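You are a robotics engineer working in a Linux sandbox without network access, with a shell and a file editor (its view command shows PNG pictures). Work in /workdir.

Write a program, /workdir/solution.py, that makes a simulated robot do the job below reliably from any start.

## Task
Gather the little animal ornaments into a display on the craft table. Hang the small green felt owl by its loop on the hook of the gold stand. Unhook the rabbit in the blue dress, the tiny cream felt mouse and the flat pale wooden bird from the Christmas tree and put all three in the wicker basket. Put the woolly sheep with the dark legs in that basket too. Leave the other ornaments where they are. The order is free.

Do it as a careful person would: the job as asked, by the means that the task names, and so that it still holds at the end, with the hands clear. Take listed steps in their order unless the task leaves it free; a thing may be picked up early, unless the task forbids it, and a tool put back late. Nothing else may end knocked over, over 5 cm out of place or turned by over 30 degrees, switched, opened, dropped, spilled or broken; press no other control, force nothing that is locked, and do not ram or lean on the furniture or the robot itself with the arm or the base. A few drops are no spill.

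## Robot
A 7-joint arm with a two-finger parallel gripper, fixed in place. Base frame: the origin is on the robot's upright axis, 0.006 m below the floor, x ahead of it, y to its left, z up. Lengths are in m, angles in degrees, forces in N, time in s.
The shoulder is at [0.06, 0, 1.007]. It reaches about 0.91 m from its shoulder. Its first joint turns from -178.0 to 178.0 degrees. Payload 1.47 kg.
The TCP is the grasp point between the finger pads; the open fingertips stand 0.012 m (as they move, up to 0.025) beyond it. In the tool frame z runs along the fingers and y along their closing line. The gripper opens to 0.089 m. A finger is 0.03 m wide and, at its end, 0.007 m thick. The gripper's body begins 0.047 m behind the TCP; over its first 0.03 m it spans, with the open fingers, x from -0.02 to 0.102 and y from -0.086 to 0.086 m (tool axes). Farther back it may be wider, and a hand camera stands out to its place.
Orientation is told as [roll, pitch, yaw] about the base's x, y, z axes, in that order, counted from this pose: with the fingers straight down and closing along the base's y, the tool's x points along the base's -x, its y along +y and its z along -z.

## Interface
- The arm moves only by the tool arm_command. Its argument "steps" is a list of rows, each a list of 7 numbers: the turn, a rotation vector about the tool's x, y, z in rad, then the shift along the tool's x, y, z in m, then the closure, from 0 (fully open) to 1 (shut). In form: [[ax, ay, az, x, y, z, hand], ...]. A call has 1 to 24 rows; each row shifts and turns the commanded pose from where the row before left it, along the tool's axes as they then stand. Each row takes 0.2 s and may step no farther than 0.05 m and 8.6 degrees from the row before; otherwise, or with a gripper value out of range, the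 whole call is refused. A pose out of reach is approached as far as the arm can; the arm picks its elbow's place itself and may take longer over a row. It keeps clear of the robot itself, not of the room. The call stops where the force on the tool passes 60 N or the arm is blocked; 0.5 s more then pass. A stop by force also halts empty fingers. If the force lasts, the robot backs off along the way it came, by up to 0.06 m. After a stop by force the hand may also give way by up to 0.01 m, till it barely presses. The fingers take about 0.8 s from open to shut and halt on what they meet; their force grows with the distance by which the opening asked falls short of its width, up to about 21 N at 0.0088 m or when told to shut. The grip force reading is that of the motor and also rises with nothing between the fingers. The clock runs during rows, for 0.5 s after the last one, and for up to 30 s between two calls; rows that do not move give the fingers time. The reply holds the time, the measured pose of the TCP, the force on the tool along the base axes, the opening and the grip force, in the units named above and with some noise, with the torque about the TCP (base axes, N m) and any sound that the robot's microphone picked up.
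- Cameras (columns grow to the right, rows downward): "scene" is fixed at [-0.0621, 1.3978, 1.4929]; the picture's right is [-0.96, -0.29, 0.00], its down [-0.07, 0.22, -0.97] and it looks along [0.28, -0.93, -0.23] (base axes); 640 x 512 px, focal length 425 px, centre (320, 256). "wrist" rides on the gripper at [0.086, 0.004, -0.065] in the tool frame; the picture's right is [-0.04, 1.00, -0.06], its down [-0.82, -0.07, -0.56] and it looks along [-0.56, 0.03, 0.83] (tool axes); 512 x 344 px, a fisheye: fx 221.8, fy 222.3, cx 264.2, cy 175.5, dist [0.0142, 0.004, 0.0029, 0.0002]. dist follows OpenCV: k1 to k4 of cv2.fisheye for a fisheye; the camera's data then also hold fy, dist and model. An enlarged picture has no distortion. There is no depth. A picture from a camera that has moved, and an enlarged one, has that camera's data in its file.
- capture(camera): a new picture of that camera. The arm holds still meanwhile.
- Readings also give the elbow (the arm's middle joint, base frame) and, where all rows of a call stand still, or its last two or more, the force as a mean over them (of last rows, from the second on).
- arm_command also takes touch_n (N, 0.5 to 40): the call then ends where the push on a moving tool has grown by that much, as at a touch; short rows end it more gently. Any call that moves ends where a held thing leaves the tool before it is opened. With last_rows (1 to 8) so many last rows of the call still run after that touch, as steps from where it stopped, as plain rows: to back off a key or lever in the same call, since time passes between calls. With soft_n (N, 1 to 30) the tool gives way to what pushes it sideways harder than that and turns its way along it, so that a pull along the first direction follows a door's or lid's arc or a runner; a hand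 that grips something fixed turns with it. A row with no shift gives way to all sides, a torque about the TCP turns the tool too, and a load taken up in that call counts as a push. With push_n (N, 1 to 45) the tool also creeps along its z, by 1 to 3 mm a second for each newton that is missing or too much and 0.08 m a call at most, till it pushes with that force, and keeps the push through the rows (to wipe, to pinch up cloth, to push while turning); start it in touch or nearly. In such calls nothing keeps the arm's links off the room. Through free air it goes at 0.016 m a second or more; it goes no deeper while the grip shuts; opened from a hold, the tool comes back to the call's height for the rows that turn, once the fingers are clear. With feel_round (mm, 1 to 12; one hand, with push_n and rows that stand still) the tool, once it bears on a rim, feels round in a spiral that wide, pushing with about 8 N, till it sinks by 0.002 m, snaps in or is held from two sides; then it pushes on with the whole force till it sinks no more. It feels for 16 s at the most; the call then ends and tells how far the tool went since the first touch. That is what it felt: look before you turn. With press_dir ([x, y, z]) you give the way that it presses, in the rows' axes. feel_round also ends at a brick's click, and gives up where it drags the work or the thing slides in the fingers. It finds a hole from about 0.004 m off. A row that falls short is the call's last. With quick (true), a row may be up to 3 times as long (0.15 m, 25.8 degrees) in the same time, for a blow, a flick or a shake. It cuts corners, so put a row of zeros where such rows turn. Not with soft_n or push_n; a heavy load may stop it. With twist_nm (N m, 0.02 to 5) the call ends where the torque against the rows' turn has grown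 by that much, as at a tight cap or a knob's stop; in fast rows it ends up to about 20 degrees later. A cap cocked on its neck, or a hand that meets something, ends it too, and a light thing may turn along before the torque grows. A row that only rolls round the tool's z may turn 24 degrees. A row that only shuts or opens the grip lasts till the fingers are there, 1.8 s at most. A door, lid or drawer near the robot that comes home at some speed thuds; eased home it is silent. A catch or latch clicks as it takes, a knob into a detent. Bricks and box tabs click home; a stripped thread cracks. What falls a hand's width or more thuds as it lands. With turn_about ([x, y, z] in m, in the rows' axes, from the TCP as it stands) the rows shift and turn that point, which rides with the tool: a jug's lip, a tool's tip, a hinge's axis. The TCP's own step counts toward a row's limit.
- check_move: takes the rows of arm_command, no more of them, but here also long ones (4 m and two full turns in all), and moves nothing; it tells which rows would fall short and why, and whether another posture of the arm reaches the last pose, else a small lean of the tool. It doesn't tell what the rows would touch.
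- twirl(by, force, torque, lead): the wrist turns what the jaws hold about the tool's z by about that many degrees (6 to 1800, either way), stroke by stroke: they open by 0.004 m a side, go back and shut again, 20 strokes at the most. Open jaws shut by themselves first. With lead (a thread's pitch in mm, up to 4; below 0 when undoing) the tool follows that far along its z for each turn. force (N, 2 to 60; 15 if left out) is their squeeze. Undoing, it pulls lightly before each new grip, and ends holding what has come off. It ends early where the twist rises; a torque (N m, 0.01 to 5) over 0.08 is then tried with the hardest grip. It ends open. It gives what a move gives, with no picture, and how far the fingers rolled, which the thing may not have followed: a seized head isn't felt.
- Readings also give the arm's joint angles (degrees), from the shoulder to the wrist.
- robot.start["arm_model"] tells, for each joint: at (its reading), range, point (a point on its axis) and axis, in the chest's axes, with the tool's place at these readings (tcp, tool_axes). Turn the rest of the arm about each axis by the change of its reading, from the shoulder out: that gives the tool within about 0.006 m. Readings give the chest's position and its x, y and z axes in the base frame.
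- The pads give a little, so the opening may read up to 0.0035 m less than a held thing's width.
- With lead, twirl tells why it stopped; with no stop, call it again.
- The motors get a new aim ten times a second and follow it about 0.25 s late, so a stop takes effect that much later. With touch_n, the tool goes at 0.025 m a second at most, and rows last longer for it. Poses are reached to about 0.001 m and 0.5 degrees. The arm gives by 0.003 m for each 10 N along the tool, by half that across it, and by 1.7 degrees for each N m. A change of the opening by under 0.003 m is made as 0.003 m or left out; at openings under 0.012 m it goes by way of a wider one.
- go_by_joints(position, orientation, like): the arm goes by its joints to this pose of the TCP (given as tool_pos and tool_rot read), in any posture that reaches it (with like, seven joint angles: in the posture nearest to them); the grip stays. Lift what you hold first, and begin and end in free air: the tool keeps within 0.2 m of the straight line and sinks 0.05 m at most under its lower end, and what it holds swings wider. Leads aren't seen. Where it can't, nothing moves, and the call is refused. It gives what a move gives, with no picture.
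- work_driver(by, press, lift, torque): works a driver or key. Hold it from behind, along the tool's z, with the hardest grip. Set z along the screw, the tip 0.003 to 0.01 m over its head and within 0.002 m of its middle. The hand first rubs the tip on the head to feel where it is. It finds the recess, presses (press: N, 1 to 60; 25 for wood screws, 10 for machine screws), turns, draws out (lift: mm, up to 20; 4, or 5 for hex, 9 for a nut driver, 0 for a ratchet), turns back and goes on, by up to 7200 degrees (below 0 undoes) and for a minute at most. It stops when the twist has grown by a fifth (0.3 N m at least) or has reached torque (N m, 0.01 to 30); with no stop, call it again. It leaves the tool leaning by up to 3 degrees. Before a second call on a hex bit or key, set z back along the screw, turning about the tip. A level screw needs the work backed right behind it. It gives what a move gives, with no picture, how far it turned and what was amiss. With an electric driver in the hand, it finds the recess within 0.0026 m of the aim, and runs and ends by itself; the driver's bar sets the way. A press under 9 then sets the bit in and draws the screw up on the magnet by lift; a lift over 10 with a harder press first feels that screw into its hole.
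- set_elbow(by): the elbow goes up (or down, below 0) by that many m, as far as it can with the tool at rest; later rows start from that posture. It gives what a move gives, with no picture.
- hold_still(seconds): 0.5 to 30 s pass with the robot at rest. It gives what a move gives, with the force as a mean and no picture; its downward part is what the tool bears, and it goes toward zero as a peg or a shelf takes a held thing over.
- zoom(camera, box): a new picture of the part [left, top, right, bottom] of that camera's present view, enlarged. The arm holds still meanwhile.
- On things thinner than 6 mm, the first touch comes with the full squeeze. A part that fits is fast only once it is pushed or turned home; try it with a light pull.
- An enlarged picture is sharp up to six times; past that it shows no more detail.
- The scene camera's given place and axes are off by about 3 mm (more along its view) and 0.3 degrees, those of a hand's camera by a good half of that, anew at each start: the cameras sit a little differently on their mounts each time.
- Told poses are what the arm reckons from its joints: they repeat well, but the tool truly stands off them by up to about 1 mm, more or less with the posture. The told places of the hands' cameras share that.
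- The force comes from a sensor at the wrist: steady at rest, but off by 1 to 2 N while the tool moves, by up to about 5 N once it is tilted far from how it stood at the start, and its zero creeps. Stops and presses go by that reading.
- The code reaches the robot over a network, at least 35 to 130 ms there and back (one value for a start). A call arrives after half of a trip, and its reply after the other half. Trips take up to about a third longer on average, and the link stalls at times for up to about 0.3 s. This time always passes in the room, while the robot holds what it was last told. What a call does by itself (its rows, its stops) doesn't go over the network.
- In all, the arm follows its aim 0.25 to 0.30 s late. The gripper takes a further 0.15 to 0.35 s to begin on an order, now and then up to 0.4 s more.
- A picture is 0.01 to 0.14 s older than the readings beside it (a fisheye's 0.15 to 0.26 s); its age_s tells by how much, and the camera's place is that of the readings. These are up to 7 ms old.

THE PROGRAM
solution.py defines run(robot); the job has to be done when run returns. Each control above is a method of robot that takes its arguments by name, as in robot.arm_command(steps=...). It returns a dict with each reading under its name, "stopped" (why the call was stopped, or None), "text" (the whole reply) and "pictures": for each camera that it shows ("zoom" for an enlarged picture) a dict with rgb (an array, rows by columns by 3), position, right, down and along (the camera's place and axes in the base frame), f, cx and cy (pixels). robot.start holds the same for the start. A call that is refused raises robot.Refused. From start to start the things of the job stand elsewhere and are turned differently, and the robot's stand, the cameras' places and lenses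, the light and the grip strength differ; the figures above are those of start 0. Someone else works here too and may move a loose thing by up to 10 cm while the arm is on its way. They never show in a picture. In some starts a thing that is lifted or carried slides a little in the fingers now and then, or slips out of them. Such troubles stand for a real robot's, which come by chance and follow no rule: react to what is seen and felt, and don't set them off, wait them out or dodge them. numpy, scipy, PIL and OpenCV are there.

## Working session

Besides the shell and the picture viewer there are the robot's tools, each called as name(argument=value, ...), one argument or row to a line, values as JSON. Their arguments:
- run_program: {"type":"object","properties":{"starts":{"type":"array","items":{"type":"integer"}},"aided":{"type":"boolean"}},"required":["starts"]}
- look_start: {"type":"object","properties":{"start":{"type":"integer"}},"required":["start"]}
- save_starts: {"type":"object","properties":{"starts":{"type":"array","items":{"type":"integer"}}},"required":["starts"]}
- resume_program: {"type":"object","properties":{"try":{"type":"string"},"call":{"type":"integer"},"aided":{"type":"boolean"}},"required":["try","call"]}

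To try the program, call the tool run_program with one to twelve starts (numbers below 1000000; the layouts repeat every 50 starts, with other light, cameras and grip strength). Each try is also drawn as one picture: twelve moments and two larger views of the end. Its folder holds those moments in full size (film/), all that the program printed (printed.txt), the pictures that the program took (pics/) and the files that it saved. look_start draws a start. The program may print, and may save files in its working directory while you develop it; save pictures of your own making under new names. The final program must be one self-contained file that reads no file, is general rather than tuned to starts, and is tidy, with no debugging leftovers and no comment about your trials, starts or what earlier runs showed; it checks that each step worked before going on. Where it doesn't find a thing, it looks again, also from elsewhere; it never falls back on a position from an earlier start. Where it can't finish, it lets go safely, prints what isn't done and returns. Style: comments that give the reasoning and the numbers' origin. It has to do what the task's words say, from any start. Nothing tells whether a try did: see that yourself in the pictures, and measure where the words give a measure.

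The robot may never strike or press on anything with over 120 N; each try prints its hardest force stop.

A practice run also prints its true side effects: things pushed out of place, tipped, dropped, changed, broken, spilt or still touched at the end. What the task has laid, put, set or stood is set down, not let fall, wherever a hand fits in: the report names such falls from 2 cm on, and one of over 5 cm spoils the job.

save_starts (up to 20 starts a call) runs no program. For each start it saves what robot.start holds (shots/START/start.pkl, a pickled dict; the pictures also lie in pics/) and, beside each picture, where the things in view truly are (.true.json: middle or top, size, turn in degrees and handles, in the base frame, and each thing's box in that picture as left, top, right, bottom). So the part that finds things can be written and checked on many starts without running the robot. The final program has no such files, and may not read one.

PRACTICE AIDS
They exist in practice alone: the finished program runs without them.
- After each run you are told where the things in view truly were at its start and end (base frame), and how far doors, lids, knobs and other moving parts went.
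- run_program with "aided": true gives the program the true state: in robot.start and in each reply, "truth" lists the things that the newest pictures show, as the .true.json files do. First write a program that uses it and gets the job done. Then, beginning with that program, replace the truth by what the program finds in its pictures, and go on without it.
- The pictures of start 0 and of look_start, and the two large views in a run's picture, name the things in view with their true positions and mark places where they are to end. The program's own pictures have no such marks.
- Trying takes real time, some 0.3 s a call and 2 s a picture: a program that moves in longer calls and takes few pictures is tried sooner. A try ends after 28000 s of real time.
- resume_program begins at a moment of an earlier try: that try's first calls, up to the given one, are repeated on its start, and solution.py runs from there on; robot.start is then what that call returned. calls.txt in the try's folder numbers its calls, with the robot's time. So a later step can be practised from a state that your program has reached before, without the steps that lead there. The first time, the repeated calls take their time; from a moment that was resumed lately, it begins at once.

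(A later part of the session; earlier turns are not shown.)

```bash
cd /workdir; cat src/d_owl.py src/f_room.py; cat dev/tail.py dev/x13.py dev/x14.py dev/t_j.py dev/lg.sh
```

```text
# ----------------------------------------------------------------------------
# Seeing a loop, on the table or in the hand
# ----------------------------------------------------------------------------


class LoopView(View):
    """A picture in which to look for cord.

    With an earlier view from the same fixed camera, only what has changed since is kept.
    """

    def __init__(self, picture, before=None):
        super().__init__(picture)
        self.marks = (self.tones() - (before.tones() if before else 0)) * [1, 2, 2]

    def cord(self, points, directions):
        """Evidence (0..1) for a line that differs from both its sides in the same way."""
        aside = CORD * unit(np.cross(points - self.eye, directions) + 1e-9)
        middle, left, right = (self.sample(self.marks, points + k * aside) for k in (0, 1, -1))
        return np.tanh(np.sqrt(((middle - left) * (middle - right)).sum(-1).clip(0)) / 0.4)


class Loop(NamedTuple):
    knot: np.ndarray
    axes: np.ndarray
    seen: np.ndarray  # how much of the cord each view shows

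    def moved(self, position, axes):
        """The loop in the base frame, if it was told in a frame with this pose."""
        return self._replace(knot=position + axes @ self.knot, axes=axes @ self.axes)

    def relative(self, position, axes):
        """The reverse of `moved`."""
        return self.moved(-axes.T @ position, axes.T)

    def centred(self):
        """The loop (in the tool's frame) once the pads have squared its animal up between them."""
        knot, up = self.knot * [1, 0, 1], unit(self.axes[:, 2] * [1, 0, 1])
        return self._replace(knot=knot, axes=np.column_stack([Y, np.cross(up, Y), up]))


def fit_loop(views, knot, axes, reach, tilts=(0,), rolls=(0,)):
    """A loop near a guess: within a reach (mm, along its own axes), tilted in its plane or rolled."""
    points, directions = along_polyline(LOOP, 3 * MM)

    def pose(rows):
        R = axes @ turn(X, rows[:, 3]) @ turn(Y, rows[:, 4]) @ turn(UP, rows[:, 5])
        return knot + (LOOP_MIDDLE + rows[:, :3]) @ axes.T - R @ LOOP_MIDDLE, R

    def seen(rows):
        knots, R = pose(rows)
        cord = placed(points, knots, R), placed(directions, 0 * knots, R)
        return np.array([view.cord(*cord).mean(1) for view in views])

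    def score(rows):
        # A slight pull to the guess settles what the pictures leave open. Lines beyond the reach
        # belong to the room.
        pull = 0.03 * np.linalg.norm(rows / [0.01, 0.01, 0.01, 30, 30, 90], axis=1)
        return seen(rows).mean(0) - pull - (np.abs(rows[:, :3]) / MM > np.add(reach, 0.5)).any(1)

    rows = grid(*(MM * np.arange(-far, far + 0.1, 1.5) for far in reach), tilts, [0], rolls)
    best, _ = climb(score, rows[np.argsort(-score(rows))[:30]], [1.5 * MM] * 3 + [6] * 3, rounds=14)
    (knot_found,), (axes_found,) = pose(best[None])
    return Loop(knot_found, axes_found, seen(best[None])[:, 0])


def lying_loop(views, thing):
    """The loop of a lying animal, on edge, flat or anywhere between."""
    on_edge = np.column_stack([heading(thing.yaw + 90), UP, heading(thing.yaw)])
    return fit_loop(views, thing.origin, on_edge, (6, 9, 6), rolls=np.arange(-90, 90, 15))


def cord_on_rod(view, stand):
    """How far behind the bend a cord crosses in front of the gold rod; None if there is none.

    Anywhere else a loop seen edge on is too like the upright lines of the room behind it.
    """
    rod = along_polyline(stand.foot + ROD[:3] @ turn(UP, stand.yaw).T, 0.25 * MM)[0][12:]
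    lines = rod + MM * np.arange(-10, 10, 0.5)[:, None, None] * UP
    # The rod shows within a few millimetres of where it was measured; only its yellowest 3 mm are used.
    lines = lines[np.argsort(view.sample(view.gold, lines).mean(1))[-6:]]
    breaks = line_contrast(view, -view.gold, lines, UP, 1.3 * CORD).mean(0)
    # Cord is less yellow than the rod by 0.3 or more, and the rod's own shine by a tenth of that.
    return (stand.bend - rod[np.argmax(breaks)]) @ stand.out if breaks.max() > 0.12 else None


# ----------------------------------------------------------------------------
# Room for the hand
# ----------------------------------------------------------------------------

BASKET_FLOOR, BASKET_RIM = 8 * MM, 0.10  # over the table
BASE_HALVES, RIM_HALVES = np.array([[0.112, 0.075], [0.137, 0.1]])  # its outer half length and half width
CLEARANCE = 8 * MM  # about twice the error of the basket's measured place


class Animal(NamedTuple):
    """All in mm, as measured on the things."""
    grip: float  # how far from the knot the pads take it
    width: float  # between the pads, unsqueezed
    span: float  # at its widest, as it lies on the table
    area: float  # what it hides of the basket's floor from above, in square mm
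    balls: list  # its shape, as (place along its length from the knot, radius), from feet to loop


ANIMALS = {
    "sheep": Animal(20, 50, 50, 1250, [(-42, 15), (-20, 22), (15, 15)]),
    "mouse": Animal(25, 18, 25, 450, [(-25, 10), (-5, 7), (17, 15)]),
    "bird": Animal(14, 10, 60, 500, [(-19, 22), (17, 16)]),
    "rabbit": Animal(31, 30, 30, 2500, [(-118, 10), (-88, 21), (-63, 17), (-33, 12), (-13, 9), (17, 16)]),
    "owl": Animal(26, 30, 30, 1100, [(-28, 22), (17, 16)]),
}


def hand_outline(gap):
    """Corners of the fingers, knuckles, body and camera in the tool's frame."""
    knuckles = 0.055 + 0.35 * gap
    return np.vstack([grid([-0.015, 0.015], [-gap / 2 - 0.008, gap / 2 + 0.008], [fingertips(gap)]),
                      grid([-0.02, 0.02], [-knuckles, 0, knuckles], [-0.03, -0.055, -0.077]),
                      grid([-0.04, 0.04], [-0.06, 0, 0.06], [-0.07]),
                      grid([0.05, 0.075, 0.102], [-0.035, 0.035], [-0.047, -0.077])])


def hand_depth(axes, gap):
    """How far the hand reaches down under the TCP."""
    return -(axes[..., 2, :] @ hand_outline(gap).T).min(-1)


def outside_box(points, halves, corner=0.025):
    """The level distance from a box with rounded corners; negative inside it."""
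    beyond = np.abs(points[..., :2]) - halves + corner
    return np.linalg.norm(beyond.clip(0), axis=-1) + beyond.max(-1).clip(None, 0) - corner


def room_in_basket(points):
    """How far points (in the basket's frame) are from its sloping wall, taken a few percent small."""
    halves = [0.095, 0.060] + np.clip(points[..., 2:] / BASKET_RIM, 0, 1) * [0.022, 0.020]
    return np.maximum(-outside_box(points, halves), points[..., 2] - BASKET_RIM)


def room_around_basket(points):
    """The same from outside. The wall is at its widest 15 mm under the top of the plaited rim."""
    halves = BASE_HALVES + ramp(points[..., 2:], 0, BASKET_RIM - 0.015) * (RIM_HALVES - BASE_HALVES)
    return np.maximum(outside_box(points, halves), points[..., 2] - BASKET_RIM)


def basket_frame(basket, table):
    return level(basket.middle) + table * UP, turn(UP, basket.yaw)


def beside_basket(point, basket):
    """How far a point lies outside the basket's rim, and the way that leads away from the wall."""
    points = (point + MM * np.eye(4, 3, -1) - basket.middle) @ turn(UP, basket.yaw)
    gaps = outside_box(points, RIM_HALVES, corner=0.06)
    return gaps[0], (gaps[1:] - gaps[0]) / MM


def way_up(place, hand, basket):
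    """The steepest way up from the table that leads the hand and an animal in it past the basket's leaning wall."""
    ways = UP + np.outer(np.arange(0, 0.41, 0.1), beside_basket(place, basket)[1])
    points = np.vstack([hand, place + 0.035 * heading(np.arange(0.0, 360, 45))])
    swept = points + ways[:, None, None] * np.arange(0.02, BASKET_RIM, 0.01)[:, None, None]
    origin, R = basket_frame(basket, place[2])
    return ways[np.argmax(np.minimum(room_around_basket((swept - origin) @ R).min((1, 2)), CLEARANCE))]


class Grip(NamedTuple):
    position: np.ndarray  # of the TCP, with the fingertips on the table
    axes: np.ndarray
    room: float  # what basket, stand and reach leave it; negative if it does not fit
    way_up: np.ndarray  # to free air, for each metre of rise


def table_grip(place, yaws, gap, basket, foot):
    """A grip at a place on the table, as near as it can be to straight down and to one of {yaw: its cost}."""
    rows = grid(list(yaws), np.arange(-45, 46, 15), np.arange(-40, 41, 10), np.arange(-14, 15, 7))
    axes = aim(rows[:, 0] + rows[:, 1], 90 + rows[:, 2]) @ turn(X, rows[:, 3])
    places = place + hand_depth(axes, gap)[:, None] * UP
    hand = placed(hand_outline(gap), places, axes)
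    origin, R = basket_frame(basket, place[2])
    wrists = level(places - 0.25 * axes[..., 2] - foot.middle)
    room = np.min([room_around_basket((hand - origin) @ R).min(1),
                   np.linalg.norm(level(hand - foot.middle), axis=-1).min(1) - 0.055,  # the stand's foot
                   np.linalg.norm(wrists, axis=-1) - 0.14,  # its hook
                   wrists @ heading(azimuth(foot.middle) + 90) + 0.11,  # the twigs beyond the table's end
                   REACH + 0.012 - stretch(places + 0.05 * UP, axes)], 0)
    rolled = np.abs(roll(place, axes))
    cost = ([yaws[wanted] for wanted in rows[:, 0]] + np.abs(rows[:, 1:]) @ [0.2, 0.1, 0.3]
            + np.where(rolled < ROLL, 0.01 * rolled, np.inf))
    best = np.argmax((np.minimum(room, CLEARANCE) + 10 * np.minimum(room, 0)) / MM - cost)
    return Grip(places[best], axes[best], room[best], way_up(place, hand[best], basket))


def free_spots(basket, table, taken, balls, gap):
    """Three unlike tool poses that lay a thing on the basket's floor, clear of the wall and of what is taken."""
    rows = grid(np.arange(-0.07, 0.071, 0.01), np.arange(-0.04, 0.041, 0.01), [0, 90, 180, 270], [0, 12, 24])
    rolled = np.abs(wrap(basket.yaw + rows[:, 2] - azimuth(basket.middle)))
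    axes = aim(rows[:, 2], 90 - rows[:, 3])
    places = level(rows[:, :3]) + (BASKET_FLOOR + hand_depth(axes, gap))[:, None] * UP
    offsets, radii = balls.T
    middles = placed(np.outer(offsets, X) + [0, 0, 0.008], places, axes)
    origin, R = basket_frame(basket, table)
    room = np.min([room_in_basket(placed(hand_outline(gap), places, axes)).min(1),
                   (room_in_basket(middles) - radii).min(1) + 4 * MM,
                   REACH + 0.012 - stretch(origin + places @ R.T + BASKET_RIM * UP, R @ axes)], 0)
    covered = np.linalg.norm(middles[:, :, None, :2] - taken[:, :2], axis=-1) < radii[:, None] + 8 * MM
    # Room for the hand comes first. Small things go outward, to leave the middle to the long rabbit.
    merit = (np.minimum(room, 0.012) / MM - 0.15 * covered.any(1).sum(1) - 0.005 * rows[:, 3]**2
             + np.abs(middles[:, :-1, :2].mean(1)) @ [40, 30] - np.where(rolled < ROLL, 0.004 * rolled, np.inf))
    chosen = best_apart(np.hstack([places, middles[:, 0]]), merit, 0.04, 3)
    return [(origin + R @ places[i], R @ axes[i]) for i in chosen]


def taken_floor(view, basket, table):
    """The points of the basket's floor (in its frame) where something brighter and greyer than wicker lies."""
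    points = grid(np.arange(-0.11, 0.111, 5 * MM), np.arange(-0.07, 0.071, 5 * MM), [BASKET_FLOOR + 0.01])
    origin, R = basket_frame(basket, table)
    pale = view.sample(view.tones(1.5) @ [1, -1, -2], origin + points @ R.T)
    return points[pale > np.median(pale) + 0.45]  # the weave varies by half as much


def bareness(views, place):
    """The share of bare wood within 6 cm of a place on the table, the nearer parts counting more."""
    offsets = grid(*[np.arange(-0.06, 0.061, 5 * MM)] * 2, [0])
    bare = np.max([view.sample(view.wood, place + offsets) for view in views], 0)
    return np.average(bare, weights=ramp(np.linalg.norm(offsets, axis=1), 0.06, 0))


def bare_spot(view, table, foot):
    """The place with the most bare wood around it, within easy reach and two hand's widths from the stand."""
    places = table_places(table, 0.01)
    bare = view.sample(blur(view.wood, 2), places) > 0.8
    spots = places[bare & (radial(places) < 0.68) & (np.linalg.norm(places - foot.middle, axis=1) > 0.2)]
    if not len(spots):
        raise Trouble("no bare spot was seen on the table")
    return spots[np.argmax(KDTree(places[~bare]).query(spots)[0])]


# ---- development only ----
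import sys as _sys, pickle as _pickle, traceback as _tb
np.set_printoptions(precision=3, suppress=True, linewidth=200)
_T = {}
_NAMES = dict(owl='felt owl ornament', sheep='felt sheep ornament', basket='wicker basket', foot='ornament display stand', mouse='felt mouse ornament', rabbit='felt rabbit ornament', bird='wooden bird ornament')
class _Spy:
    def __init__(s, robot):
        s.r = robot; s.start = robot.start; s.Refused = robot.Refused; s.n = 0; s.see(robot.start)
    def see(s, r):
        t = r.get('truth')
        if r.get('tool_pos') is not None: s.last = r
        for x in (t['things'] if isinstance(t, dict) else t or []): _T[x['name']] = x
    def __getattr__(s, name):
        def call(**kw):
            s.n += 1
            st = [f for f in _tb.extract_stack() if f.name not in ('call', 'wait', 'back_out', 'let_go', 'follow', 'move', 'feel', 'swing', 'grip', 'picture', 'close_up', 'place_camera', '<lambda>', '<dictcomp>', '<listcomp>')][-1]
            r = getattr(s.r, name)(**kw); s.see(r)
            if name in ('capture', 'zoom'):
                pic = r['pictures']['zoom' if name == 'zoom' else kw['camera']]
                _pickle.dump(dict(pic=pic, truth=_T, p=s.last['tool_pos'], rot=s.last['tool_rot'], gap=s.last['finger_gap']), open(f"{s.n:03d}_{st.name}_{kw['camera'][0]}.pkl", 'wb'))
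            else:
                extra = [l for l in r['text'].split('\n') if l.split(':')[0] not in ('t', 'tool_pos', 'tool_rot', 'ft_force', 'ft_torque', 'finger_gap', 'grip_force', 'joint angles', 'elbow', 'chest position', 'chest axes', 'mean force', "joints allow a turn about the tool's z of")]
                _log(s.n, f'{st.name}:{st.lineno}', 't%.0f' % r['t'], np.array(r['tool_pos']), np.array(r['joint angles']).round().astype(int), np.array(r['ft_force']).round(1), r['finger_gap'], r['grip_force'], *[e.replace('the force on the tool changed by as much as was asked', 'TOUCH') for e in extra])
            return r
        return call
def _log(*a): _print(*a, file=_LOG)
_print = print
def print(*a):
    _log('PRINT', *a)
    if len(a) == 1: _print(str(a[0])[:150])
def _watch(cls):
    init = cls.__init__
    def wrapped(self, *a, **k):
        init(self, *a, **k)
        if not any(f.name.endswith('_candidates') for f in _tb.extract_stack()): _show(self)
    cls.__init__ = wrapped
def _show(f, tag=''): _log('   FIT', type(f).__name__, tag, *[f'{k}={round(float(v), 2) if isinstance(v, (float, np.floating)) else v}' for k, v in (f._asdict() if hasattr(f, '_asdict') else vars(f)).items() if np.size(v) <= 3 and not isinstance(v, list)])
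for _n in ('Hanging', 'Stand'):
    if _n in globals(): _watch(globals()[_n])
def _cands(fn):
    def wrapped_candidates(*a, **k):
        c = fn(*a, **k)
        for f in c[:2]: _show(f, f'{a[1] if isinstance(a[1], str) else "far"}/{len(a[0])}')
        return c
    return wrapped_candidates
lying_candidates = _cands(lying_candidates); hanging_candidates = _cands(hanging_candidates)
def _fits(fn):
    def wrapped(*a, **k):
        c = fn(*a, **k)
        if not any(f.name.endswith('_candidates') for f in _tb.extract_stack()):
            _show(*((c[0], f'fit:{a[1]}/{len(a[0])}') if isinstance(c, list) else (c, _tb.extract_stack()[-2].name)))
        return c
    return wrapped
fit_lying = _fits(fit_lying); fit_loop = _fits(fit_loop)
_run = run
def run(robot):
    global _LOG
    _LOG = open('log.txt', 'w', buffering=1)
    try: _run(_Spy(robot))
    except Exception: _log(_tb.format_exc()); _print(_tb.format_exc()[-300:])

_st = Hook.steady; _N = []
def _steady(self, place, wrist, short):
    _N.append('%.0f' % (1e3 * place)); _st(self, place, wrist, short)
Hook.steady = _steady
_r0 = _run
def _run(robot):
    _r0(robot); _print('steadied', len(_N), *_N[:12])

def _run(robot):
    job = Job(robot); job.table_end = azimuth(np.array([0.291, 0.35, 0])) - 25
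    job.survey_table(); job.blocked['sheep'] = 1; _print(job.attempt('sheep')); job.recover()
import glob,re,numpy as np,sys
rows=[]
for f in sorted(sum([glob.glob(f'/workdir/runs/{g}_*/log.txt') for g in sys.argv[1:]],[])):
    L=[];u=np.zeros(7,int)+99
    for l in open(f):
        m=re.match(r'(\d+) (\w+):\d+ t\d+ \[(.*?)\] \[(.*?)\] (.*)',l)
        if m: L.append((int(m[1]),m[2],np.array(m[4].split(),int),np.array(m[3].split(),float)))
    for i,x in enumerate(L):
        if x[1]=='untwist': u=x[2]
        if x[1]=='face_tree' and L[i-1][1]!='draw': ft=x[2]
        if x[1]=='face_tree' and L[i-1][1]=='draw':
            rows.append((f[14:26],round(L[i-1][3][2],2),u[[2]],ft[4:6],L[i-1][2][4:6],x[2][4:6]))
for lo,hi in ((1.3,1.43),(1.43,1.55),(1.55,1.8)):
    R=sorted([r for r in rows if lo<r[1]<=hi],key=lambda r:r[4][0]); print(lo,len(R))
    for r in R[:12]+R[12:-3:8]+R[-3:] if lo<1.4 else R[:3]+R[-3:]: print(*r)
sed -e 's/; the commanded pose now lies.*//' -e 's/stopped in row/row/' -e 's/  */ /g' /workdir/runs/$1/log.txt | grep -v '^ [ F]*\(File\|~\|self\|\^\)'
```

```bash
cd /workdir; cat src/c_table.py
```

```text
# ----------------------------------------------------------------------------
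# Seeing the things on the table
# ----------------------------------------------------------------------------


class TableView(View):
    """A picture of the table, with its tones told against those of the wood."""

    def __init__(self, picture):
        super().__init__(picture)
        # The table top is by far the largest bright, warm surface in view. Warmth is capped, or the
        # gold foot would outshine it; the lowest rows show the hand.
        red, _, blue = np.moveaxis(blur(self.rgb, 2), -1, 0)
        warmth = np.minimum(1.3 * red - blue, 0.55 * red)
        warmth[-len(warmth) // 5:] = 0
        tones = self.tones()
        coarseness = np.log(blur(np.abs(tones[..., 0] - blur(tones[..., 0], 1.2)), 2) + 0.002)
        tones = np.dstack([tones, coarseness])
        tones -= np.median(tones[warmth > 0.7 * np.percentile(warmth, 95)], 0)
        self.gold = tones[..., 2]
        # A tint is brightness, redness, yellowness and coarseness, scaled to a like spread on bare wood.
        self.tint = tones * np.float32([0.2, 1, 1, 0.08])
        self.wood = np.abs(blur(self.tint[..., :3], 1)).max(2) < 0.07


def table_places(height, spacing):
    """A level grid over what the arm reaches ahead of it and to its sides."""
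    places = grid(np.arange(-0.25, 1.05, spacing), np.arange(-1, 1, spacing), [height])
    return places[np.abs(np.linalg.norm(places[:, :2], axis=1) - 0.66) < 0.39]


def table_height(views):
    """The height at which the wood's grain and outline agree between the views."""
    details = []
    for view in views:
        bright = cv2.erode(np.uint8(view.tint[..., 0] > -0.07), np.ones((7, 7)))
        detail = (blur(view.tint, 0.7) - blur(view.tint, 3)) * [3, 1, 1, 0]
        details.append(np.clip(detail, -0.02, 0.02) * (bright * (blur(view.wood, 15) > 0.4))[..., None])

    def agreement(height):
        seen = np.array([v.sample(d, table_places(height, 4 * MM)) for v, d in zip(views, details)])
        return (seen.sum(0)**2).sum() / ((seen**2).sum() + 1e-9)

    rough = max(np.arange(0.6, 0.95, 8 * MM), key=agreement)
    return float(max(rough + MM * np.arange(-8, 9), key=agreement))


class Pattern:
    """How a thing looks from above: patches of tint, with a margin of bare wood around them.

    Each patch is (x, y, half length, half width) in mm and a tint. `height` is that of its widest
    outline over the table; `squareness` is 2 for ellipses and more for rounded boxes.
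    """

    def __init__(self, patches, height, spacing, squareness=2):
        self.height = height
        self.hue = np.multiply(patches[0][1], [0, 1, 1, 1])  # what is left of its main tint in any shade
        self.radius = MM * min(patches[0][0][2:])
        steps = spacing * np.arange(-40, 41)
        points = grid(steps, steps, [0]) @ turn(UP, 17)  # askew, so no row runs along an edge
        tints, used = np.zeros((len(points), 4)), np.zeros(len(points), bool)
        for patch, tint in patches:
            offsets, halves = points[:, :2] - MM * np.array(patch[:2]), MM * np.array(patch[2:])
            tints[np.linalg.norm(offsets / halves, squareness, axis=1) < 1] = tint
            used |= np.linalg.norm(offsets / (halves + 3 * spacing), squareness, axis=1) < 1
        self.points, self.inside = points[used], tints[used].any(1)
        self.middle, self.length = self.points[self.inside].mean(0), np.ptp(self.points[self.inside], axis=0).max()
        sides = (unit(self.points - self.middle + 1e-9) @ heading(np.arange(0.0, 360, 20)).T > 0.9)
        sides[self.inside] = False
        self.sides = np.float32(sides / sides.sum(0))  # weights that average the margin sector by sector
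        # Tints far outside the pattern's own belong to the floor or the tree, and must not dominate.
        slack = 0.3 * np.ptp(tints, axis=0)
        self.lowest, self.highest = np.float32([tints.min(0) - slack, tints.max(0) + slack])
        self.slopes = np.float32(np.linalg.qr(self.points + UP)[0])
        self.tints = self.evened(np.float32(tints[used]))

    def evened(self, tints):
        """Tints without their mean and without any steady slope, such as the edge of a shadow gives."""
        return tints - self.slopes @ (self.slopes.T @ tints)

    def spill(self, tints):
        """How far the hue goes on past the outline on its worst side: about 1 on the tip of a larger thing."""
        hue = tints @ np.float32(self.hue)
        sides = hue @ self.sides
        wood = np.median(sides, 1)
        return (sides.max(1) - wood) / np.maximum(hue[:, self.inside].mean(1) - wood, 1e-6)

    def likeness(self, views, positions, rotations):
        """Correlation with the pictures, 1 at best; contrasts as faint as the grain count little."""
        points, values = placed(self.points, positions, rotations), []
        for view in views:
            tints = view.sample(view.tint, points)
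            seen = self.evened(np.clip(tints, self.lowest, self.highest))
            spread = np.sqrt(((seen**2).mean((1, 2)) + 0.015**2) * (self.tints**2).mean())
            # Wicker and gold share their hue with the floor beyond the table's edge.
            doubt = 0.4 * ramp(self.spill(tints), 0.8, 1.2) if self.hue[2] < 0 else 0
            values.append((seen * self.tints).mean((1, 2)) / spread * (1 - doubt))
        # The two best views count: the hand or the basket may hide a thing from the others.
        return np.sort(values, 0)[-2:].mean(0)


# Tints as measured against the wood. The animals lie with the knot at the origin and the loop along x.
GREEN_FELT, WING = (0.06, -0.13, -0.02, 0), (0.05, -0.07, -0.04, 0)
WOOL, DARK_FELT = (0.08, -0.10, -0.08, 0), (-0.07, 0, -0.15, 0)
CREAM, BLUE_FELT = (0.04, -0.09, -0.13, 0), (0.04, -0.2, -0.26, 0)
WICKER, GOLD = (-0.03, 0, 0.09, 0.09), (0, -0.05, 0.25, 0)
PATTERNS = {
    "owl": Pattern([((-33, 0, 17.5, 12), GREEN_FELT), ((-11.5, 0, 11, 13.7), GREEN_FELT),
                    ((-31, 13.5, 13, 3), WING), ((-31, -13.5, 13, 3), WING)], 15 * MM, 2.5 * MM),
    "sheep": Pattern([((-17, 4, 16, 23), WOOL), ((-13, 25, 5, 5), WOOL), ((-11, -21, 6, 9), DARK_FELT),
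                      ((-41, -6, 9, 3.5), DARK_FELT), ((-41, 16, 9, 3.5), DARK_FELT)], 15 * MM, 3 * MM),
    "mouse": Pattern([((-25, 0, 12, 7), CREAM), ((-5, 0, 7, 5.5), CREAM)], 10 * MM, 2 * MM),
    "bird": Pattern([((-20, 0, 10, 22), CREAM), ((-10, -2, 8, 10), CREAM), ((-25, -19, 5, 8), CREAM),
                     ((-17, 22, 4, 8), CREAM)], 4 * MM, 2.5 * MM),
    "rabbit": Pattern([((-84, 0, 25, 21), BLUE_FELT), ((-62, 0, 19, 16), BLUE_FELT), ((-33, 0, 10, 11), CREAM),
                       ((-12, 0, 12, 7), CREAM), ((-119, 0, 10, 9), CREAM)], 20 * MM, 4 * MM),
    "basket": Pattern([((0, 0, 134, 97), WICKER)], 88 * MM, 9 * MM, squareness=7),
    "foot": Pattern([((0, 0, 58, 58), GOLD)], 6 * MM, 6 * MM),
}


class Lying(NamedTuple):
    likeness: float
    middle: np.ndarray
    yaw: float
    origin: np.ndarray


def fit_lying(views, kind, middle):
    """A thing near a guess at its middle, fitted both ways round: the likelier way first."""
    pattern = PATTERNS[kind]

    def pose(rows):
        # The last parameter's sign tells which side is up.
        R = turn(UP, rows[:, 3]) @ turn(X, 180 * (rows[:, 4] < 0))
        return rows[:, :3] - R @ pattern.middle, R

    def score(rows):
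        return pattern.likeness(views, *pose(rows))

    # Only several views can tell the height.
    reach, rise = 0.12 * pattern.length, 4 * MM if len(views) > 1 else 0
    rows = np.append(middle, [0, 0]) + grid([0], [0], [0], np.arange(0, 360, 20), [-1, 1])
    rough, _ = climb(score, rows, [reach, reach, rise, 10, 0], rounds=4, samples=150)
    fits = []
    for yaw in rough[3], rough[3] + 180:
        sides = [climb(score, [*rough[:3], yaw, side], [reach / 2, reach / 2, rise, 5, 0], rounds=5, samples=50)
                 for side in (-1, 1)]
        best, likeness = max(sides, key=lambda side: side[1])
        fits.append(Lying(likeness, best[:3], best[3], pose(best[None])[0][0]))
    return sorted(fits, key=lambda fit: -fit.likeness)


def lying_candidates(views, kind, table, near=None):
    """The likeliest things of a kind on the table, or within a shove of a place on it; best first."""
    pattern = PATTERNS[kind]
    places = table_places(table + pattern.height, max(5 * MM, pattern.radius / 6))
    if near is not None:
        places = places[np.linalg.norm(level(places - near), axis=1) < 0.14]
    ring = pattern.radius * heading(np.arange(0.0, 360, 30))
    inner, outer = places[:, None] + 0.6 * ring[::3], places[:, None] + ring * (1.3 + 0.02 / pattern.radius)
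    # A cheap first sieve: the right hue in the middle, and wood rather than that hue around it.
    merits = []
    for view in views:
        hue = np.clip(view.tint @ pattern.hue / (pattern.hue @ pattern.hue), 0, 0.8)
        merits.append((view.sample(hue, inner).mean(1) - view.sample(hue, outer).mean(1))
                      * np.sqrt(view.sample(view.wood, outer).mean(1)))
    chosen = best_apart(places, np.sort(merits, 0)[-2:].mean(0), 0.03 + pattern.radius, 6 if near is None else 3)
    fits = [fit_lying(views, kind, places[i])[0] for i in chosen]
    return sorted(fits, key=lambda fit: -fit.likeness)


# The stand's 6 mm rod from its upturned tip down to the middle of its foot, with the hook along x.
ROD = MM * np.array([(76, 0, 306), (65.5, 0, 298), (-11, 0, 298), (-41, 0, 287), (-48, 0, 183),
                     (-35, 0, 70), (0, 0, 15)])
ROD_THICKNESS = 6 * MM


def rod_score(views, feet, yaws):
    """The share of the stand's upper half that shows as a line yellower than what lies behind it."""
    points, directions = along_polyline(ROD[:5], 6 * MM)
    R = turn(UP, yaws)
    points, directions = placed(points, feet, R), placed(directions, 0 * feet, R)
    return np.mean([np.tanh(line_contrast(v, v.gold, points, directions, 0.7 * ROD_THICKNESS) / 0.15)
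                    .clip(0).mean(1) for v in views], 0)


class Stand:
    """The gold stand, fitted near a guess at its foot."""

    def __init__(self, views, foot):
        def score(rows):
            return rod_score(views, rows[:, :3], rows[:, 3])

        steps = MM * np.arange(-16, 17, 4)
        rows = np.append(foot, 0) + grid(steps, steps, steps[3:-3], np.arange(0, 360, 5))
        best, self.score = climb(score, rows[np.argsort(-score(rows))[:8]], [3 * MM] * 3 + [3])
        self.foot, self.yaw = best[:3], best[3]
        self.out = heading(self.yaw)
        self.tip, self.bend = self.foot + ROD[:2] @ turn(UP, self.yaw).T

    def offset_in(self, view):
        """Where an enlarged view shows the stand, against where it was measured; and how clearly.

        The whole outline is matched, ends and all: seen along its hook, the stand is one straight line.
        """
        width = view.pixels(ROD_THICKNESS, self.tip)
        corners = view.project(self.foot + ROD @ turn(UP, self.yaw).T)
        rod = cv2.polylines(np.zeros_like(view.gold), [np.int32(corners)], False, 1, round(width))
        gold = ramp(view.gold - np.median(view.gold), 0.1, 0.4)
        rod, gold = (blur(image, 0.2 * width) - blur(image, width) for image in (rod, gold))
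        # The search goes three times as far as the fixed camera's usual error. The outline's top is never cut off.
        margin = round(4 * width)
        match = cv2.matchTemplate(np.pad(gold, ((margin, 0), (0, 0))), rod[:-margin, margin:-margin],
                                  cv2.TM_CCORR_NORMED)
        _, clarity, _, corner = cv2.minMaxLoc(match)
        return view.axes[:, :2] @ np.subtract(corner, margin) * ROD_THICKNESS / width, clarity
```

```bash
cd /workdir; sh dev/lg.sh 094_start475 | awk '/^24[0-9] /{p=1} p' | head -60 | cut -c1-220; ls runs/094_start475 | head -80 | tr '\n' ' '
```

```text
240 approach:1060 t414 [0.336 0.44 0.93 ] [ 12 7 47 120 -7 45 5] [ 0.1 0.5 -0.2] 0.0152 27.8
241 raise_elbow:823 t415 [0.336 0.44 0.93 ] [ 12 7 47 120 -7 45 5] [ 0.2 0.5 -0.1] 0.0156 27.8 out of reach, approached as far as the arm can: row 1
242 approach:1063 t418 [0.362 0.482 1.034] [ 72 13 -15 146 -1 -60 4] [0.5 0.5 0.7] 0.0156 27.6
243 approach:1065 t419 [0.38 0.555 1.046] [ 75 21 -17 131 0 -52 6] [0.4 0.3 0.9] 0.0156 27.7
244 approach:1067 t423 [0.422 0.621 1.035] [ 72 33 -15 112 -1 -46 9] [0.3 0.3 0.5] 0.0156 28.4
 FIT Loop measured knot=[0.425 0.63 1.064] seen=[0.577 0.747]
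247 thread:1077 t425 [0.432 0.626 1.026] [ 74 36 -16 109 6 -45 6] [0.2 0.3 0.6] 0.0156 28.2
248 thread:1077 t427 [0.446 0.618 1.027] [ 72 36 -16 109 4 -46 7] [0.2 0.4 0.3] 0.0156 28.0
249 thread:1077 t428 [0.458 0.611 1.021] [ 70 36 -16 109 1 -46 9] [0.5 0.2 0.7] 0.0156 27.7
250 thread:1077 t430 [0.468 0.604 1.019] [ 68 37 -16 109 0 -47 9] [0.3 1. 0.3] 0.0156 27.9
 FIT Loop measured knot=[0.472 0.614 1.048] seen=[0.546 0.513]
254 thread:1083 t431 [0.458 0.61 1.021] [ 70 36 -15 109 1 -46 9] [0.5 0.2 0.6] 0.0156 27.7
255 thread:1083 t432 [0.446 0.618 1.028] [ 72 36 -16 109 4 -46 7] [0.5 0.3 0.8] 0.0156 28.0
256 thread:1083 t433 [0.432 0.626 1.026] [ 74 36 -16 110 7 -45 5] [0.5 0.3 0.6] 0.0156 27.8
257 thread:1083 t435 [0.421 0.622 1.035] [ 70 33 -14 112 -2 -46 8] [0.3 0.4 0.5] 0.0156 28.3
 FIT Loop measured knot=[0.425 0.632 1.063] seen=[0.624 0.731]
260 thread:1077 t436 [0.432 0.625 1.028] [ 76 36 -17 110 7 -45 6] [0.2 0.1 0.8] 0.0156 27.6
261 thread:1077 t438 [0.446 0.617 1.027] [ 73 36 -17 110 4 -46 7] [0.2 0.5 0.6] 0.0156 27.9
262 thread:1077 t439 [0.456 0.61 1.022] [ 71 36 -17 110 2 -46 9] [0.3 0.3 0.6] 0.0156 27.7
263 thread:1077 t441 [0.469 0.603 1.019] [ 68 37 -16 109 -2 -48 11] [0.2 0.5 0.5] 0.0156 27.8
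 FIT Loop measured knot=[0.471 0.61 1.048] seen=[0.5 0.519]
267 thread:1083 t443 [0.456 0.61 1.021] [ 71 36 -16 110 2 -46 8] [0.6 0.3 0.5] 0.0156 28.2
268 thread:1083 t444 [0.445 0.618 1.028] [ 73 36 -16 110 4 -45 7] [0.5 0.2 0.5] 0.0156 28.3
269 thread:1083 t445 [0.432 0.625 1.027] [ 75 36 -17 110 7 -45 5] [0.3 0.5 0.4] 0.0156 28.0
270 thread:1083 t446 [0.421 0.622 1.035] [ 71 33 -14 112 -2 -46 9] [0.6 0.2 0.6] 0.0156 27.4
 FIT Loop measured knot=[0.424 0.632 1.064] seen=[0.654 0.753]
273 thread:1077 t448 [0.431 0.626 1.027] [ 76 36 -17 109 10 -45 4] [0.7 0. 0.7] 0.0156 27.8
274 thread:1077 t449 [0.445 0.618 1.028] [ 73 36 -16 110 6 -45 6] [0.4 0.2 0.4] 0.0156 27.6
275 thread:1077 t451 [0.457 0.61 1.021] [ 71 36 -16 110 4 -47 7] [0.2 0.4 0.8] 0.0156 27.9
276 thread:1077 t452 [0.467 0.604 1.019] [ 69 36 -16 109 2 -46 8] [0.3 0.3 0.6] 0.0156 28.2
 FIT Loop measured knot=[0.472 0.612 1.047] seen=[0.525 0.527]
280 thread:1083 t454 [0.457 0.61 1.02 ] [ 71 36 -16 110 4 -47 7] [0.5 0.4 0.7] 0.0156 27.9
281 thread:1083 t455 [0.445 0.618 1.029] [ 73 36 -16 109 6 -46 6] [0.6 0.2 0.4] 0.0156 28.1
282 thread:1083 t456 [0.432 0.626 1.027] [ 77 36 -18 109 9 -45 5] [0.2 0.5 0.4] 0.0156 27.9
283 thread:1083 t457 [0.42 0.622 1.036] [ 72 33 -15 112 -2 -46 10] [0.3 0.5 0.6] 0.0156 28.2
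PRINT The owl: the loop did not go over the hook.
284 to_table:1211 t459 [0.38 0.554 1.046] [ 74 21 -16 131 0 -52 6] [0.3 0.2 0.4] 0.0156 27.3
285 to_table:1211 t461 [0.362 0.482 1.034] [ 73 13 -16 146 -2 -60 4] [0.4 0.4 0.4] 0.0156 28.1
286 to_table:1211 t463 [0.337 0.441 0.931] [ 38 5 20 120 -2 44 1] [ 0.1 0.6 -0.3] 0.0156 28.0
287 to_table:1218 t466 [0.211 0.392 1.22 ] [ 42 -4 26 78 2 105 -1] [-0.1 0.7 -0.6] 0.0156 27.9
288 untwist:834 t467 [0.212 0.392 1.22 ] [ 53 -4 14 78 1 105 -1] [ 0. 0.3 -0.3] 0.0156 28.0
289 set_down:1473 t469 [0.212 0.392 1.22 ] [ 53 -31 10 115 9 66 -7] [ 0.3 0.4 -0.2] 0.0156 28.2
291 set_down:1476 t472 [0.35 0.44 0.941] [ 57 12 0 106 0 62 -90] [ 0. 0.2 -0.5] 0.0156 27.9
292 set_down:1478 t477 [0.35 0.44 0.823] [ 58 22 -2 114 1 44 -90] [0. 0.3 0. ] 0.0156 27.6
293 set_down:1478 t479 [0.35 0.44 0.796] [ 58 24 -2 115 1 41 -90] [-0.2 0. 0.3] 0.0156 27.9 row 8: TOUCH
294 set_down:1479 t481 [0.35 0.44 0.796] [ 58 24 -2 115 1 41 -90] [ 0. 0.4 -0.3] 0.0304 0.2
295 set_down:1479 t482 [0.35 0.44 0.796] [ 58 24 -2 115 1 41 -90] [-0.1 0.3 -0.2] 0.0452 0.0
296 set_down:1479 t484 [0.35 0.44 0.796] [ 58 24 -2 115 1 41 -90] [ 0.1 0.3 -0.2] 0.0601 0.1
297 to_table:1211 t488 [0.35 0.44 0.94] [ 57 12 0 106 0 61 -90] [-0.1 0.3 -0.3] 0.0601 0.0
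298 to_table:1218 t490 [0.212 0.392 1.22 ] [ 61 -3 8 78 0 105 0] [ 0.2 0.8 -0.5] 0.0601 0.0
299 untwist:834 t491 [0.211 0.392 1.22 ] [ 61 -3 8 78 0 105 0] [ 0.1 0.4 -0.1] 0.0601 0.0
300 to_table:1218 t492 [0.212 0.391 1.22 ] [ 61 -4 7 79 1 105 -1] [ 0.1 0.2 -0.2] 0.0601 0.1
301 untwist:834 t493 [0.212 0.391 1.22 ] [ 61 -4 7 79 1 105 -1] [ 0.2 0.2 -0.1] 0.0601 0.1
302 survey_table:1250 t495 [-0.052 0.457 1.249] [ 81 -20 17 101 9 69 -6] [0.2 0.6 0. ] 0.0601 0.1
304 survey_table:1250 t497 [0.036 0.349 1.149] [ 79 -48 9 137 12 62 -10] [0. 0.3 0. ] 0.0601 0.1
306 survey_table:1250 t498 [0.152 0.462 1.25 ] [ 67 -19 9 101 4 68 -3] [ 0. 0.4 -0.2] 0.0601 0.0
308 survey_table:1250 t500 [0.186 0.325 1.15 ] [ 65 -48 2 137 3 61 -3] [0.1 0.3 0. ] 0.0601 0.1
 FIT Lying basket/4 likeness=0.67 middle=[0.029 0.643 0.867] yaw=316.5 origin=[0.029 0.643 0.867]
 FIT Lying basket/4 likeness=0.46 middle=[0.038 0.598 0.855] yaw=223.43 origin=[0.038 0.598 0.855]
 FIT Lying foot/4 likeness=0.84 middle=[0.503 0.576 0.785] yaw=499.78 origin=[0.503 0.576 0.785]
001___init___w.pkl 002___init___s.pkl 008_get_bearings_w.pkl 012_survey_table_w.pkl 014_survey_table_w.pkl 016_survey_table_w.pkl 018_survey_table_w.pkl 020_look_at_basket_w.pkl 022_look_at_animal_w.pkl 024_look_at_animal_w.pkl 026_pick_up_w.pkl 036_basket_stayed_w.pkl 047_look_at_basket_w.pkl 052_survey_tree_w.pkl 054_survey_tree_w.pkl 056_survey_tree_w.pkl 058_survey_tree_w.pkl 060_survey_tree_w.pkl 062_survey_tree_w.pkl 064_survey_tree_w.pkl 067_look_at_hanging_w.pkl 069_look_at_hanging_w.pkl 071_look_at_hanging_w.pkl 098_look_at_basket_w.pkl 100_basket_stayed_w.pkl 111_look_at_basket_w.pkl 118_look_at_hanging_w.pkl 120_look_at_hanging_w.pkl 122_look_at_hanging_w.pkl 149_look_at_basket_w.pkl 151_basket_stayed_w.pkl 164_look_at_basket_w.pkl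 170_look_at_hanging_w.pkl 172_look_at_hanging_w.pkl 174_look_at_hanging_w.pkl 202_look_at_basket_w.pkl 205_basket_stayed_w.pkl 217_look_at_basket_w.pkl 219_look_at_stand_w.pkl 221_look_at_stand_w.pkl 223_look_at_stand_w.pkl 224_scene_picture_s.pkl 226_look_at_animal_w.pkl 228_look_at_animal_w.pkl 231_pick_up_w.pkl 245_views_w.pkl 246_scene_picture_s.pkl 251_views_w.pkl 252_scene_picture_s.pkl 253_caught_w.pkl 258_views_w.pkl 259_scene_picture_s.pkl 264_views_w.pkl 265_scene_picture_s.pkl 266_caught_w.pkl 271_views_w.pkl 272_scene_picture_s.pkl 277_views_w.pkl 278_scene_picture_s.pkl 279_caught_w.pkl 290_set_down_w.pkl 303_survey_table_w.pkl 305_survey_table_w.pkl 307_survey_table_w.pkl 309_survey_table_w.pkl 311_look_at_stand_w.pkl 313_look_at_stand_w.pkl 315_look_at_stand_w.pkl 316_scene_picture_s.pkl 318_look_at_animal_w.pkl 320_look_at_animal_w.pkl 322_pick_up_w.pkl 335_views_w.pkl 336_scene_picture_s.pkl 343_views_w.pkl 344_scene_picture_s.pkl 349_views_w.pkl 350_scene_picture_s.pkl 351_caught_w.pkl 360_sliding_w.pkl 
```

```bash
cd /workdir; cat src/a_geometry.py; cat dev/pk.py dev/ed.py
```

```text
"""Gather the animal ornaments: sheep, mouse, bird and rabbit into the basket, the owl onto the stand's hook.

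There is no depth, so each thing is found by fitting its shape and colours to pictures that the hand's
camera takes from several places: first a survey, then a close look right before the hand goes there.
Heights are settled by touch. Each step is checked by the fingers' gap, the force or a new picture;
after any trouble the arm backs out the way it came, sets down what it holds and looks anew.

Lengths are in m and angles in degrees, in the base frame, unless a comment says otherwise.
"""

from contextlib import suppress
from typing import NamedTuple

import cv2
import numpy as np
from scipy.spatial import KDTree
from scipy.spatial.transform import Rotation

# ----------------------------------------------------------------------------
# Geometry
# ----------------------------------------------------------------------------

X, Y, UP = np.eye(3)
MM = 0.001


def unit(v):
    v = np.asarray(v, float)
    return v / np.linalg.norm(v, axis=-1, keepdims=True)


def level(v):
    """The horizontal part of a vector."""
    return np.asarray(v, float) * [1, 1, 0]


def heading(degrees):
    a = np.radians(degrees)
    return np.stack([np.cos(a), np.sin(a), np.zeros_like(a)], -1)


def bearing(v):
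    return float(np.degrees(np.arctan2(v[1], v[0])))


def wrap(degrees, period=360):
    return (degrees + period / 2) % period - period / 2


def turn(axis, degrees):
    """Rotation matrix about an axis; a stack of them for an array of angles."""
    return Rotation.from_rotvec(np.multiply.outer(np.radians(degrees), axis)).as_matrix()


def angle_between(R0, R1):
    return float(np.degrees(Rotation.from_matrix(R0.T @ R1).magnitude()))


def distance(a, b):
    return float(np.linalg.norm(np.subtract(a, b)))


def along_polyline(corners, spacing):
    """Evenly spread points on a polyline, and its direction at each."""
    points, directions = [], []
    for a, b in zip(corners[:-1], corners[1:]):
        n = max(1, round(distance(a, b) / spacing))
        points += [a + (b - a) * (i + 0.5) / n for i in range(n)]
        directions += [unit(b - a)] * n
    return np.array(points), np.array(directions)


def placed(points, positions, rotations):
    """Model points (m, 3) under each of n poses: (n, m, 3)."""
    return positions[:, None] + points @ np.swapaxes(rotations, -1, -2)


def grid(*axes):
    """All combinations of the given values, one a row."""
    return np.stack(np.meshgrid(*axes, indexing="ij"), -1).reshape(-1, len(axes))


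def climb(score, guess, spread, rounds=10, samples=300):
    """Maximise score (rows of parameters -> values) near a guess by a shrinking random search."""
    random = np.random.default_rng(0)
    elite = np.atleast_2d(np.asarray(guess, float))
    for shrink in np.geomspace(1, 0.05, rounds):
        parents = elite[random.integers(len(elite), size=samples)]
        tried = np.vstack([elite, parents + random.normal(size=parents.shape) * spread * shrink])
        values = score(tried)
        elite = tried[np.argsort(-values)[:8]]
    return elite[0], float(values.max())


def best_apart(points, values, spacing, count):
    """Indices of the highest values whose points keep a spacing from each other."""
    values, chosen = np.array(values, float), []
    while len(chosen) < count and np.isfinite(values).any():
        chosen.append(int(np.argmax(values)))
        values[np.linalg.norm(points - points[chosen[-1]], axis=1) < spacing] = -np.inf
    return chosen


# ----------------------------------------------------------------------------
# Pictures
# ----------------------------------------------------------------------------


def blur(image, sigma):
    return cv2.GaussianBlur(np.asarray(image, np.float32), (0, 0), sigma)


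def ramp(value, low, high):
    """0 at low, 1 at high, straight between and flat beyond."""
    return np.clip((value - low) / (high - low), 0, 1)


class View:
    """A picture with its camera's data."""

    def __init__(self, picture):
        self.rgb = np.asarray(picture["rgb"], np.float32)
        self.eye = np.array(picture["position"], float)
        self.axes = np.column_stack([picture["right"], picture["down"], picture["along"]])
        self.focal = np.array([picture["f"], picture.get("fy", picture["f"])])
        self.centre = np.array([picture["cx"], picture["cy"]])
        self.fisheye = picture["dist"] if picture.get("model") == "fisheye" else None
        self.size = np.array(self.rgb.shape[1::-1])

    def project(self, points):
        d = (points - self.eye) @ self.axes
        if self.fisheye is None:
            scale = 1 / np.maximum(d[..., 2], 1e-6)
        else:
            off_axis = np.maximum(np.hypot(d[..., 0], d[..., 1]), 1e-9)
            angle = np.arctan2(off_axis, d[..., 2])
            scale = angle * np.polyval([*self.fisheye[::-1], 1], angle**2) / off_axis
        return self.centre + self.focal * d[..., :2] * scale[..., None]

    def pixels(self, length, point):
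        """About how many pixels a length spans at a point."""
        if self.fisheye is None:
            return length * self.focal[0] / max((point - self.eye) @ self.axes[:, 2], 0.01)
        return length * self.focal[0] / distance(point, self.eye)

    def frames(self, point, radius):
        """Whether all that lies within a radius of a point is in the picture."""
        return (np.abs(self.project(point) - self.size / 2) + self.pixels(radius, point) < self.size / 2).all()

    def sample(self, image, points, outside=0.0):
        """The values that an image of this view has where the points show."""
        # Pixel middles lie at half steps; OpenCV takes maps of limited width, hence the folding.
        uv = (self.project(points) - 0.5).reshape(-1, 2).astype(np.float32)
        folded = np.pad(uv, ((0, -len(uv) % 1024), (0, 0))).reshape(-1, 1024, 2)
        values = cv2.remap(np.asarray(image, np.float32), folded, None, cv2.INTER_LINEAR,
                           borderValue=(outside,) * 4)
        return values.reshape(-1, *image.shape[2:])[:len(uv)].reshape(points.shape[:-1] + image.shape[2:])

    def tones(self, sigma=0.7):
        """Brightness, redness (R over G) and yellowness (G over B) as logarithms.

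        Exposure and colour cast then only add constants, which drop out against a reference
        in the same picture.
        """
        r, g, b = np.moveaxis(np.log(blur(self.rgb, sigma) + 8), -1, 0)
        return np.dstack([(r + g + b) / 3, r - g, g - b])
from data import *
# usage: pk.py cols size globs...
ims=[];n=int(sys.argv[2])
for g in sys.argv[3:]:
    for f in sorted(glob.glob('/workdir/runs/'+g+'*.pkl')):
        im=np.array(pickle.load(open(f,'rb'))['pic']['rgb'])
        k=n/max(im.shape[:2]);im=cv2.resize(im,None,fx=k,fy=k,interpolation=cv2.INTER_AREA)
        cv2.putText(im,f.split('_start')[1][:-4],(2,12),0,0.42,(255,255,0),1);ims.append(im)
tile(ims,int(sys.argv[1]))
def sub(f,*pairs):
    p='/workdir/src/'+f+'.py';s=open(p).read()
    for a,b in zip(pairs[::2],pairs[1::2]):
        assert s.count(a)==1,(s.count(a),a)
        s=s.replace(a,b)
    open(p,'w').write(s)
```

```bash
cd /workdir/dev; python3 pk.py 5 380 '094_start475/24[5-6]*' '094_start475/25[1-3]*' '094_start501/24[7-8]*' '094_start501/25[3-5]*'; head -30 ../src/b_tree.py; sh /workdir/dev/lg.sh 094_start475 | grep -A0 'Stand\|Loop'; grep -i -h 'stand\|hook' ../runs/094_start475/*.txt | grep -v 'look_at_stand\|FIT' | head -5 | cut -c1-400; ls ../runs/094_start475 | grep -v pkl
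```

```text
# ----------------------------------------------------------------------------
# Seeing the ornaments on the tree
# ----------------------------------------------------------------------------
# Shapes are the things' own dimensions, measured on pictures rectified to scale. An ornament's
# frame has its origin at the knot, where the loop meets the body: z runs up through the loop,
# y across it and x through its opening.

# All ornaments have the same stiff loop, 28 mm wide and 35 mm tall, of 1.8 mm cord.
LOOP = MM * np.array([(0, 0, 0), (0, 14, 12), (0, 12.5, 23), (0, 2, 34), (0, -2, 34),
                      (0, -12.5, 23), (0, -14, 12), (0, 0, 0)])
LOOP_MIDDLE = 17 * MM * UP
CORD = 1.8 * MM

# The round animals as (height, radius) in mm, from head to hem.
PROFILES = {
    "rabbit": [(-27, 7.5), (-34, 11), (-41, 9.5), (-50, 13), (-70, 17.5), (-88, 20.5),
               (-100, 19), (-108, 14)],
    "mouse": [(-3, 5.5), (-8, 5.2), (-13.5, 4), (-18, 5.5), (-28, 7.2), (-33, 5)],
}
# The bird is a plate; its outline as (across, height) in mm, from the knot by tail and beak.
BIRD_OUTLINE = MM * np.array([(0, 0), (-16, -9), (-29, -30), (14, -29), (32, -14), (15, -12), (0, 0)])


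class TreeView(View):
    """A picture of the tree, with maps of what stands out from the needles."""

    def __init__(self, picture):
        super().__init__(picture)
 FIT Loop lying_loop knot=[0.307 0.315 0.783] seen=[0.728 0.483]
 FIT Loop lying_loop knot=[0.299 0.348 0.783] seen=[0.32 0.237]
--
 FIT Stand score=0.94 foot=[0.518 0.586 0.769] yaw=148.52 out=[-0.853 0.522 0. ] tip=[0.453 0.626 1.075] bend=[0.462 0.62 1.067]
--
 FIT Loop lying_loop knot=[0.369 0.419 0.782] seen=[0.562 0.662]
 FIT Loop lying_loop knot=[0.337 0.456 0.781] seen=[0.092 0.079]
--
 FIT Loop measured knot=[0.425 0.63 1.064] seen=[0.577 0.747]
--
 FIT Loop measured knot=[0.472 0.614 1.048] seen=[0.546 0.513]
--
 FIT Loop measured knot=[0.425 0.632 1.063] seen=[0.624 0.731]
--
 FIT Loop measured knot=[0.471 0.61 1.048] seen=[0.5 0.519]
--
 FIT Loop measured knot=[0.424 0.632 1.064] seen=[0.654 0.753]
--
 FIT Loop measured knot=[0.472 0.612 1.047] seen=[0.525 0.527]
--
 FIT Stand score=0.95 foot=[0.515 0.585 0.767] yaw=153.83 out=[-0.897 0.441 0. ] tip=[0.447 0.619 1.073] bend=[0.456 0.614 1.065]
--
 FIT Loop lying_loop knot=[0.324 0.455 0.782] seen=[0.579 0.475]
 FIT Loop lying_loop knot=[0.368 0.434 0.784] seen=[0.102 0.125]
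--
 FIT Loop measured knot=[0.418 0.624 1.054] seen=[0.536 0.665]
--
 FIT Loop measured knot=[0.418 0.625 1.054] seen=[0.516 0.661]
--
 FIT Loop measured knot=[0.468 0.613 1.04 ] seen=[0.617 0.397]
72 unhook:1544 t117 [ 0.44  -0.096  1.502] [ 28 -49 -24 114 -32  23  12] [ 0.5 -0.6  0.8] 0.0452 0.0
73 unhook:1546 t118 [ 0.44  -0.095  1.502] [ 28 -50 -24 114 -32  22  12] [ 0.4 -0.3  1.1] 0.0452 0.1
74 unhook:1548 t122 [ 0.53  -0.096  1.501] [ 35 -35 -32 106 -29  15  10] [ 0.3 -0.5  1.1] 0.0452 0.1
77 unhook:1552 t127 [ 0.53  -0.095  1.515] [ 36 -34 -32 103 -28  16  10] [ 0.1 -0.3  1. ] 0.0129 28.3
123 unhook:1544 t217 [ 0.412 -0.079  1.382] [-10 -58  -4 140 -48  11  44] [ 0.3 -0.5  1.2] 0.055 0.1
calls.txt
film
film.png
log.txt
pics
printed.txt
solution.py
```

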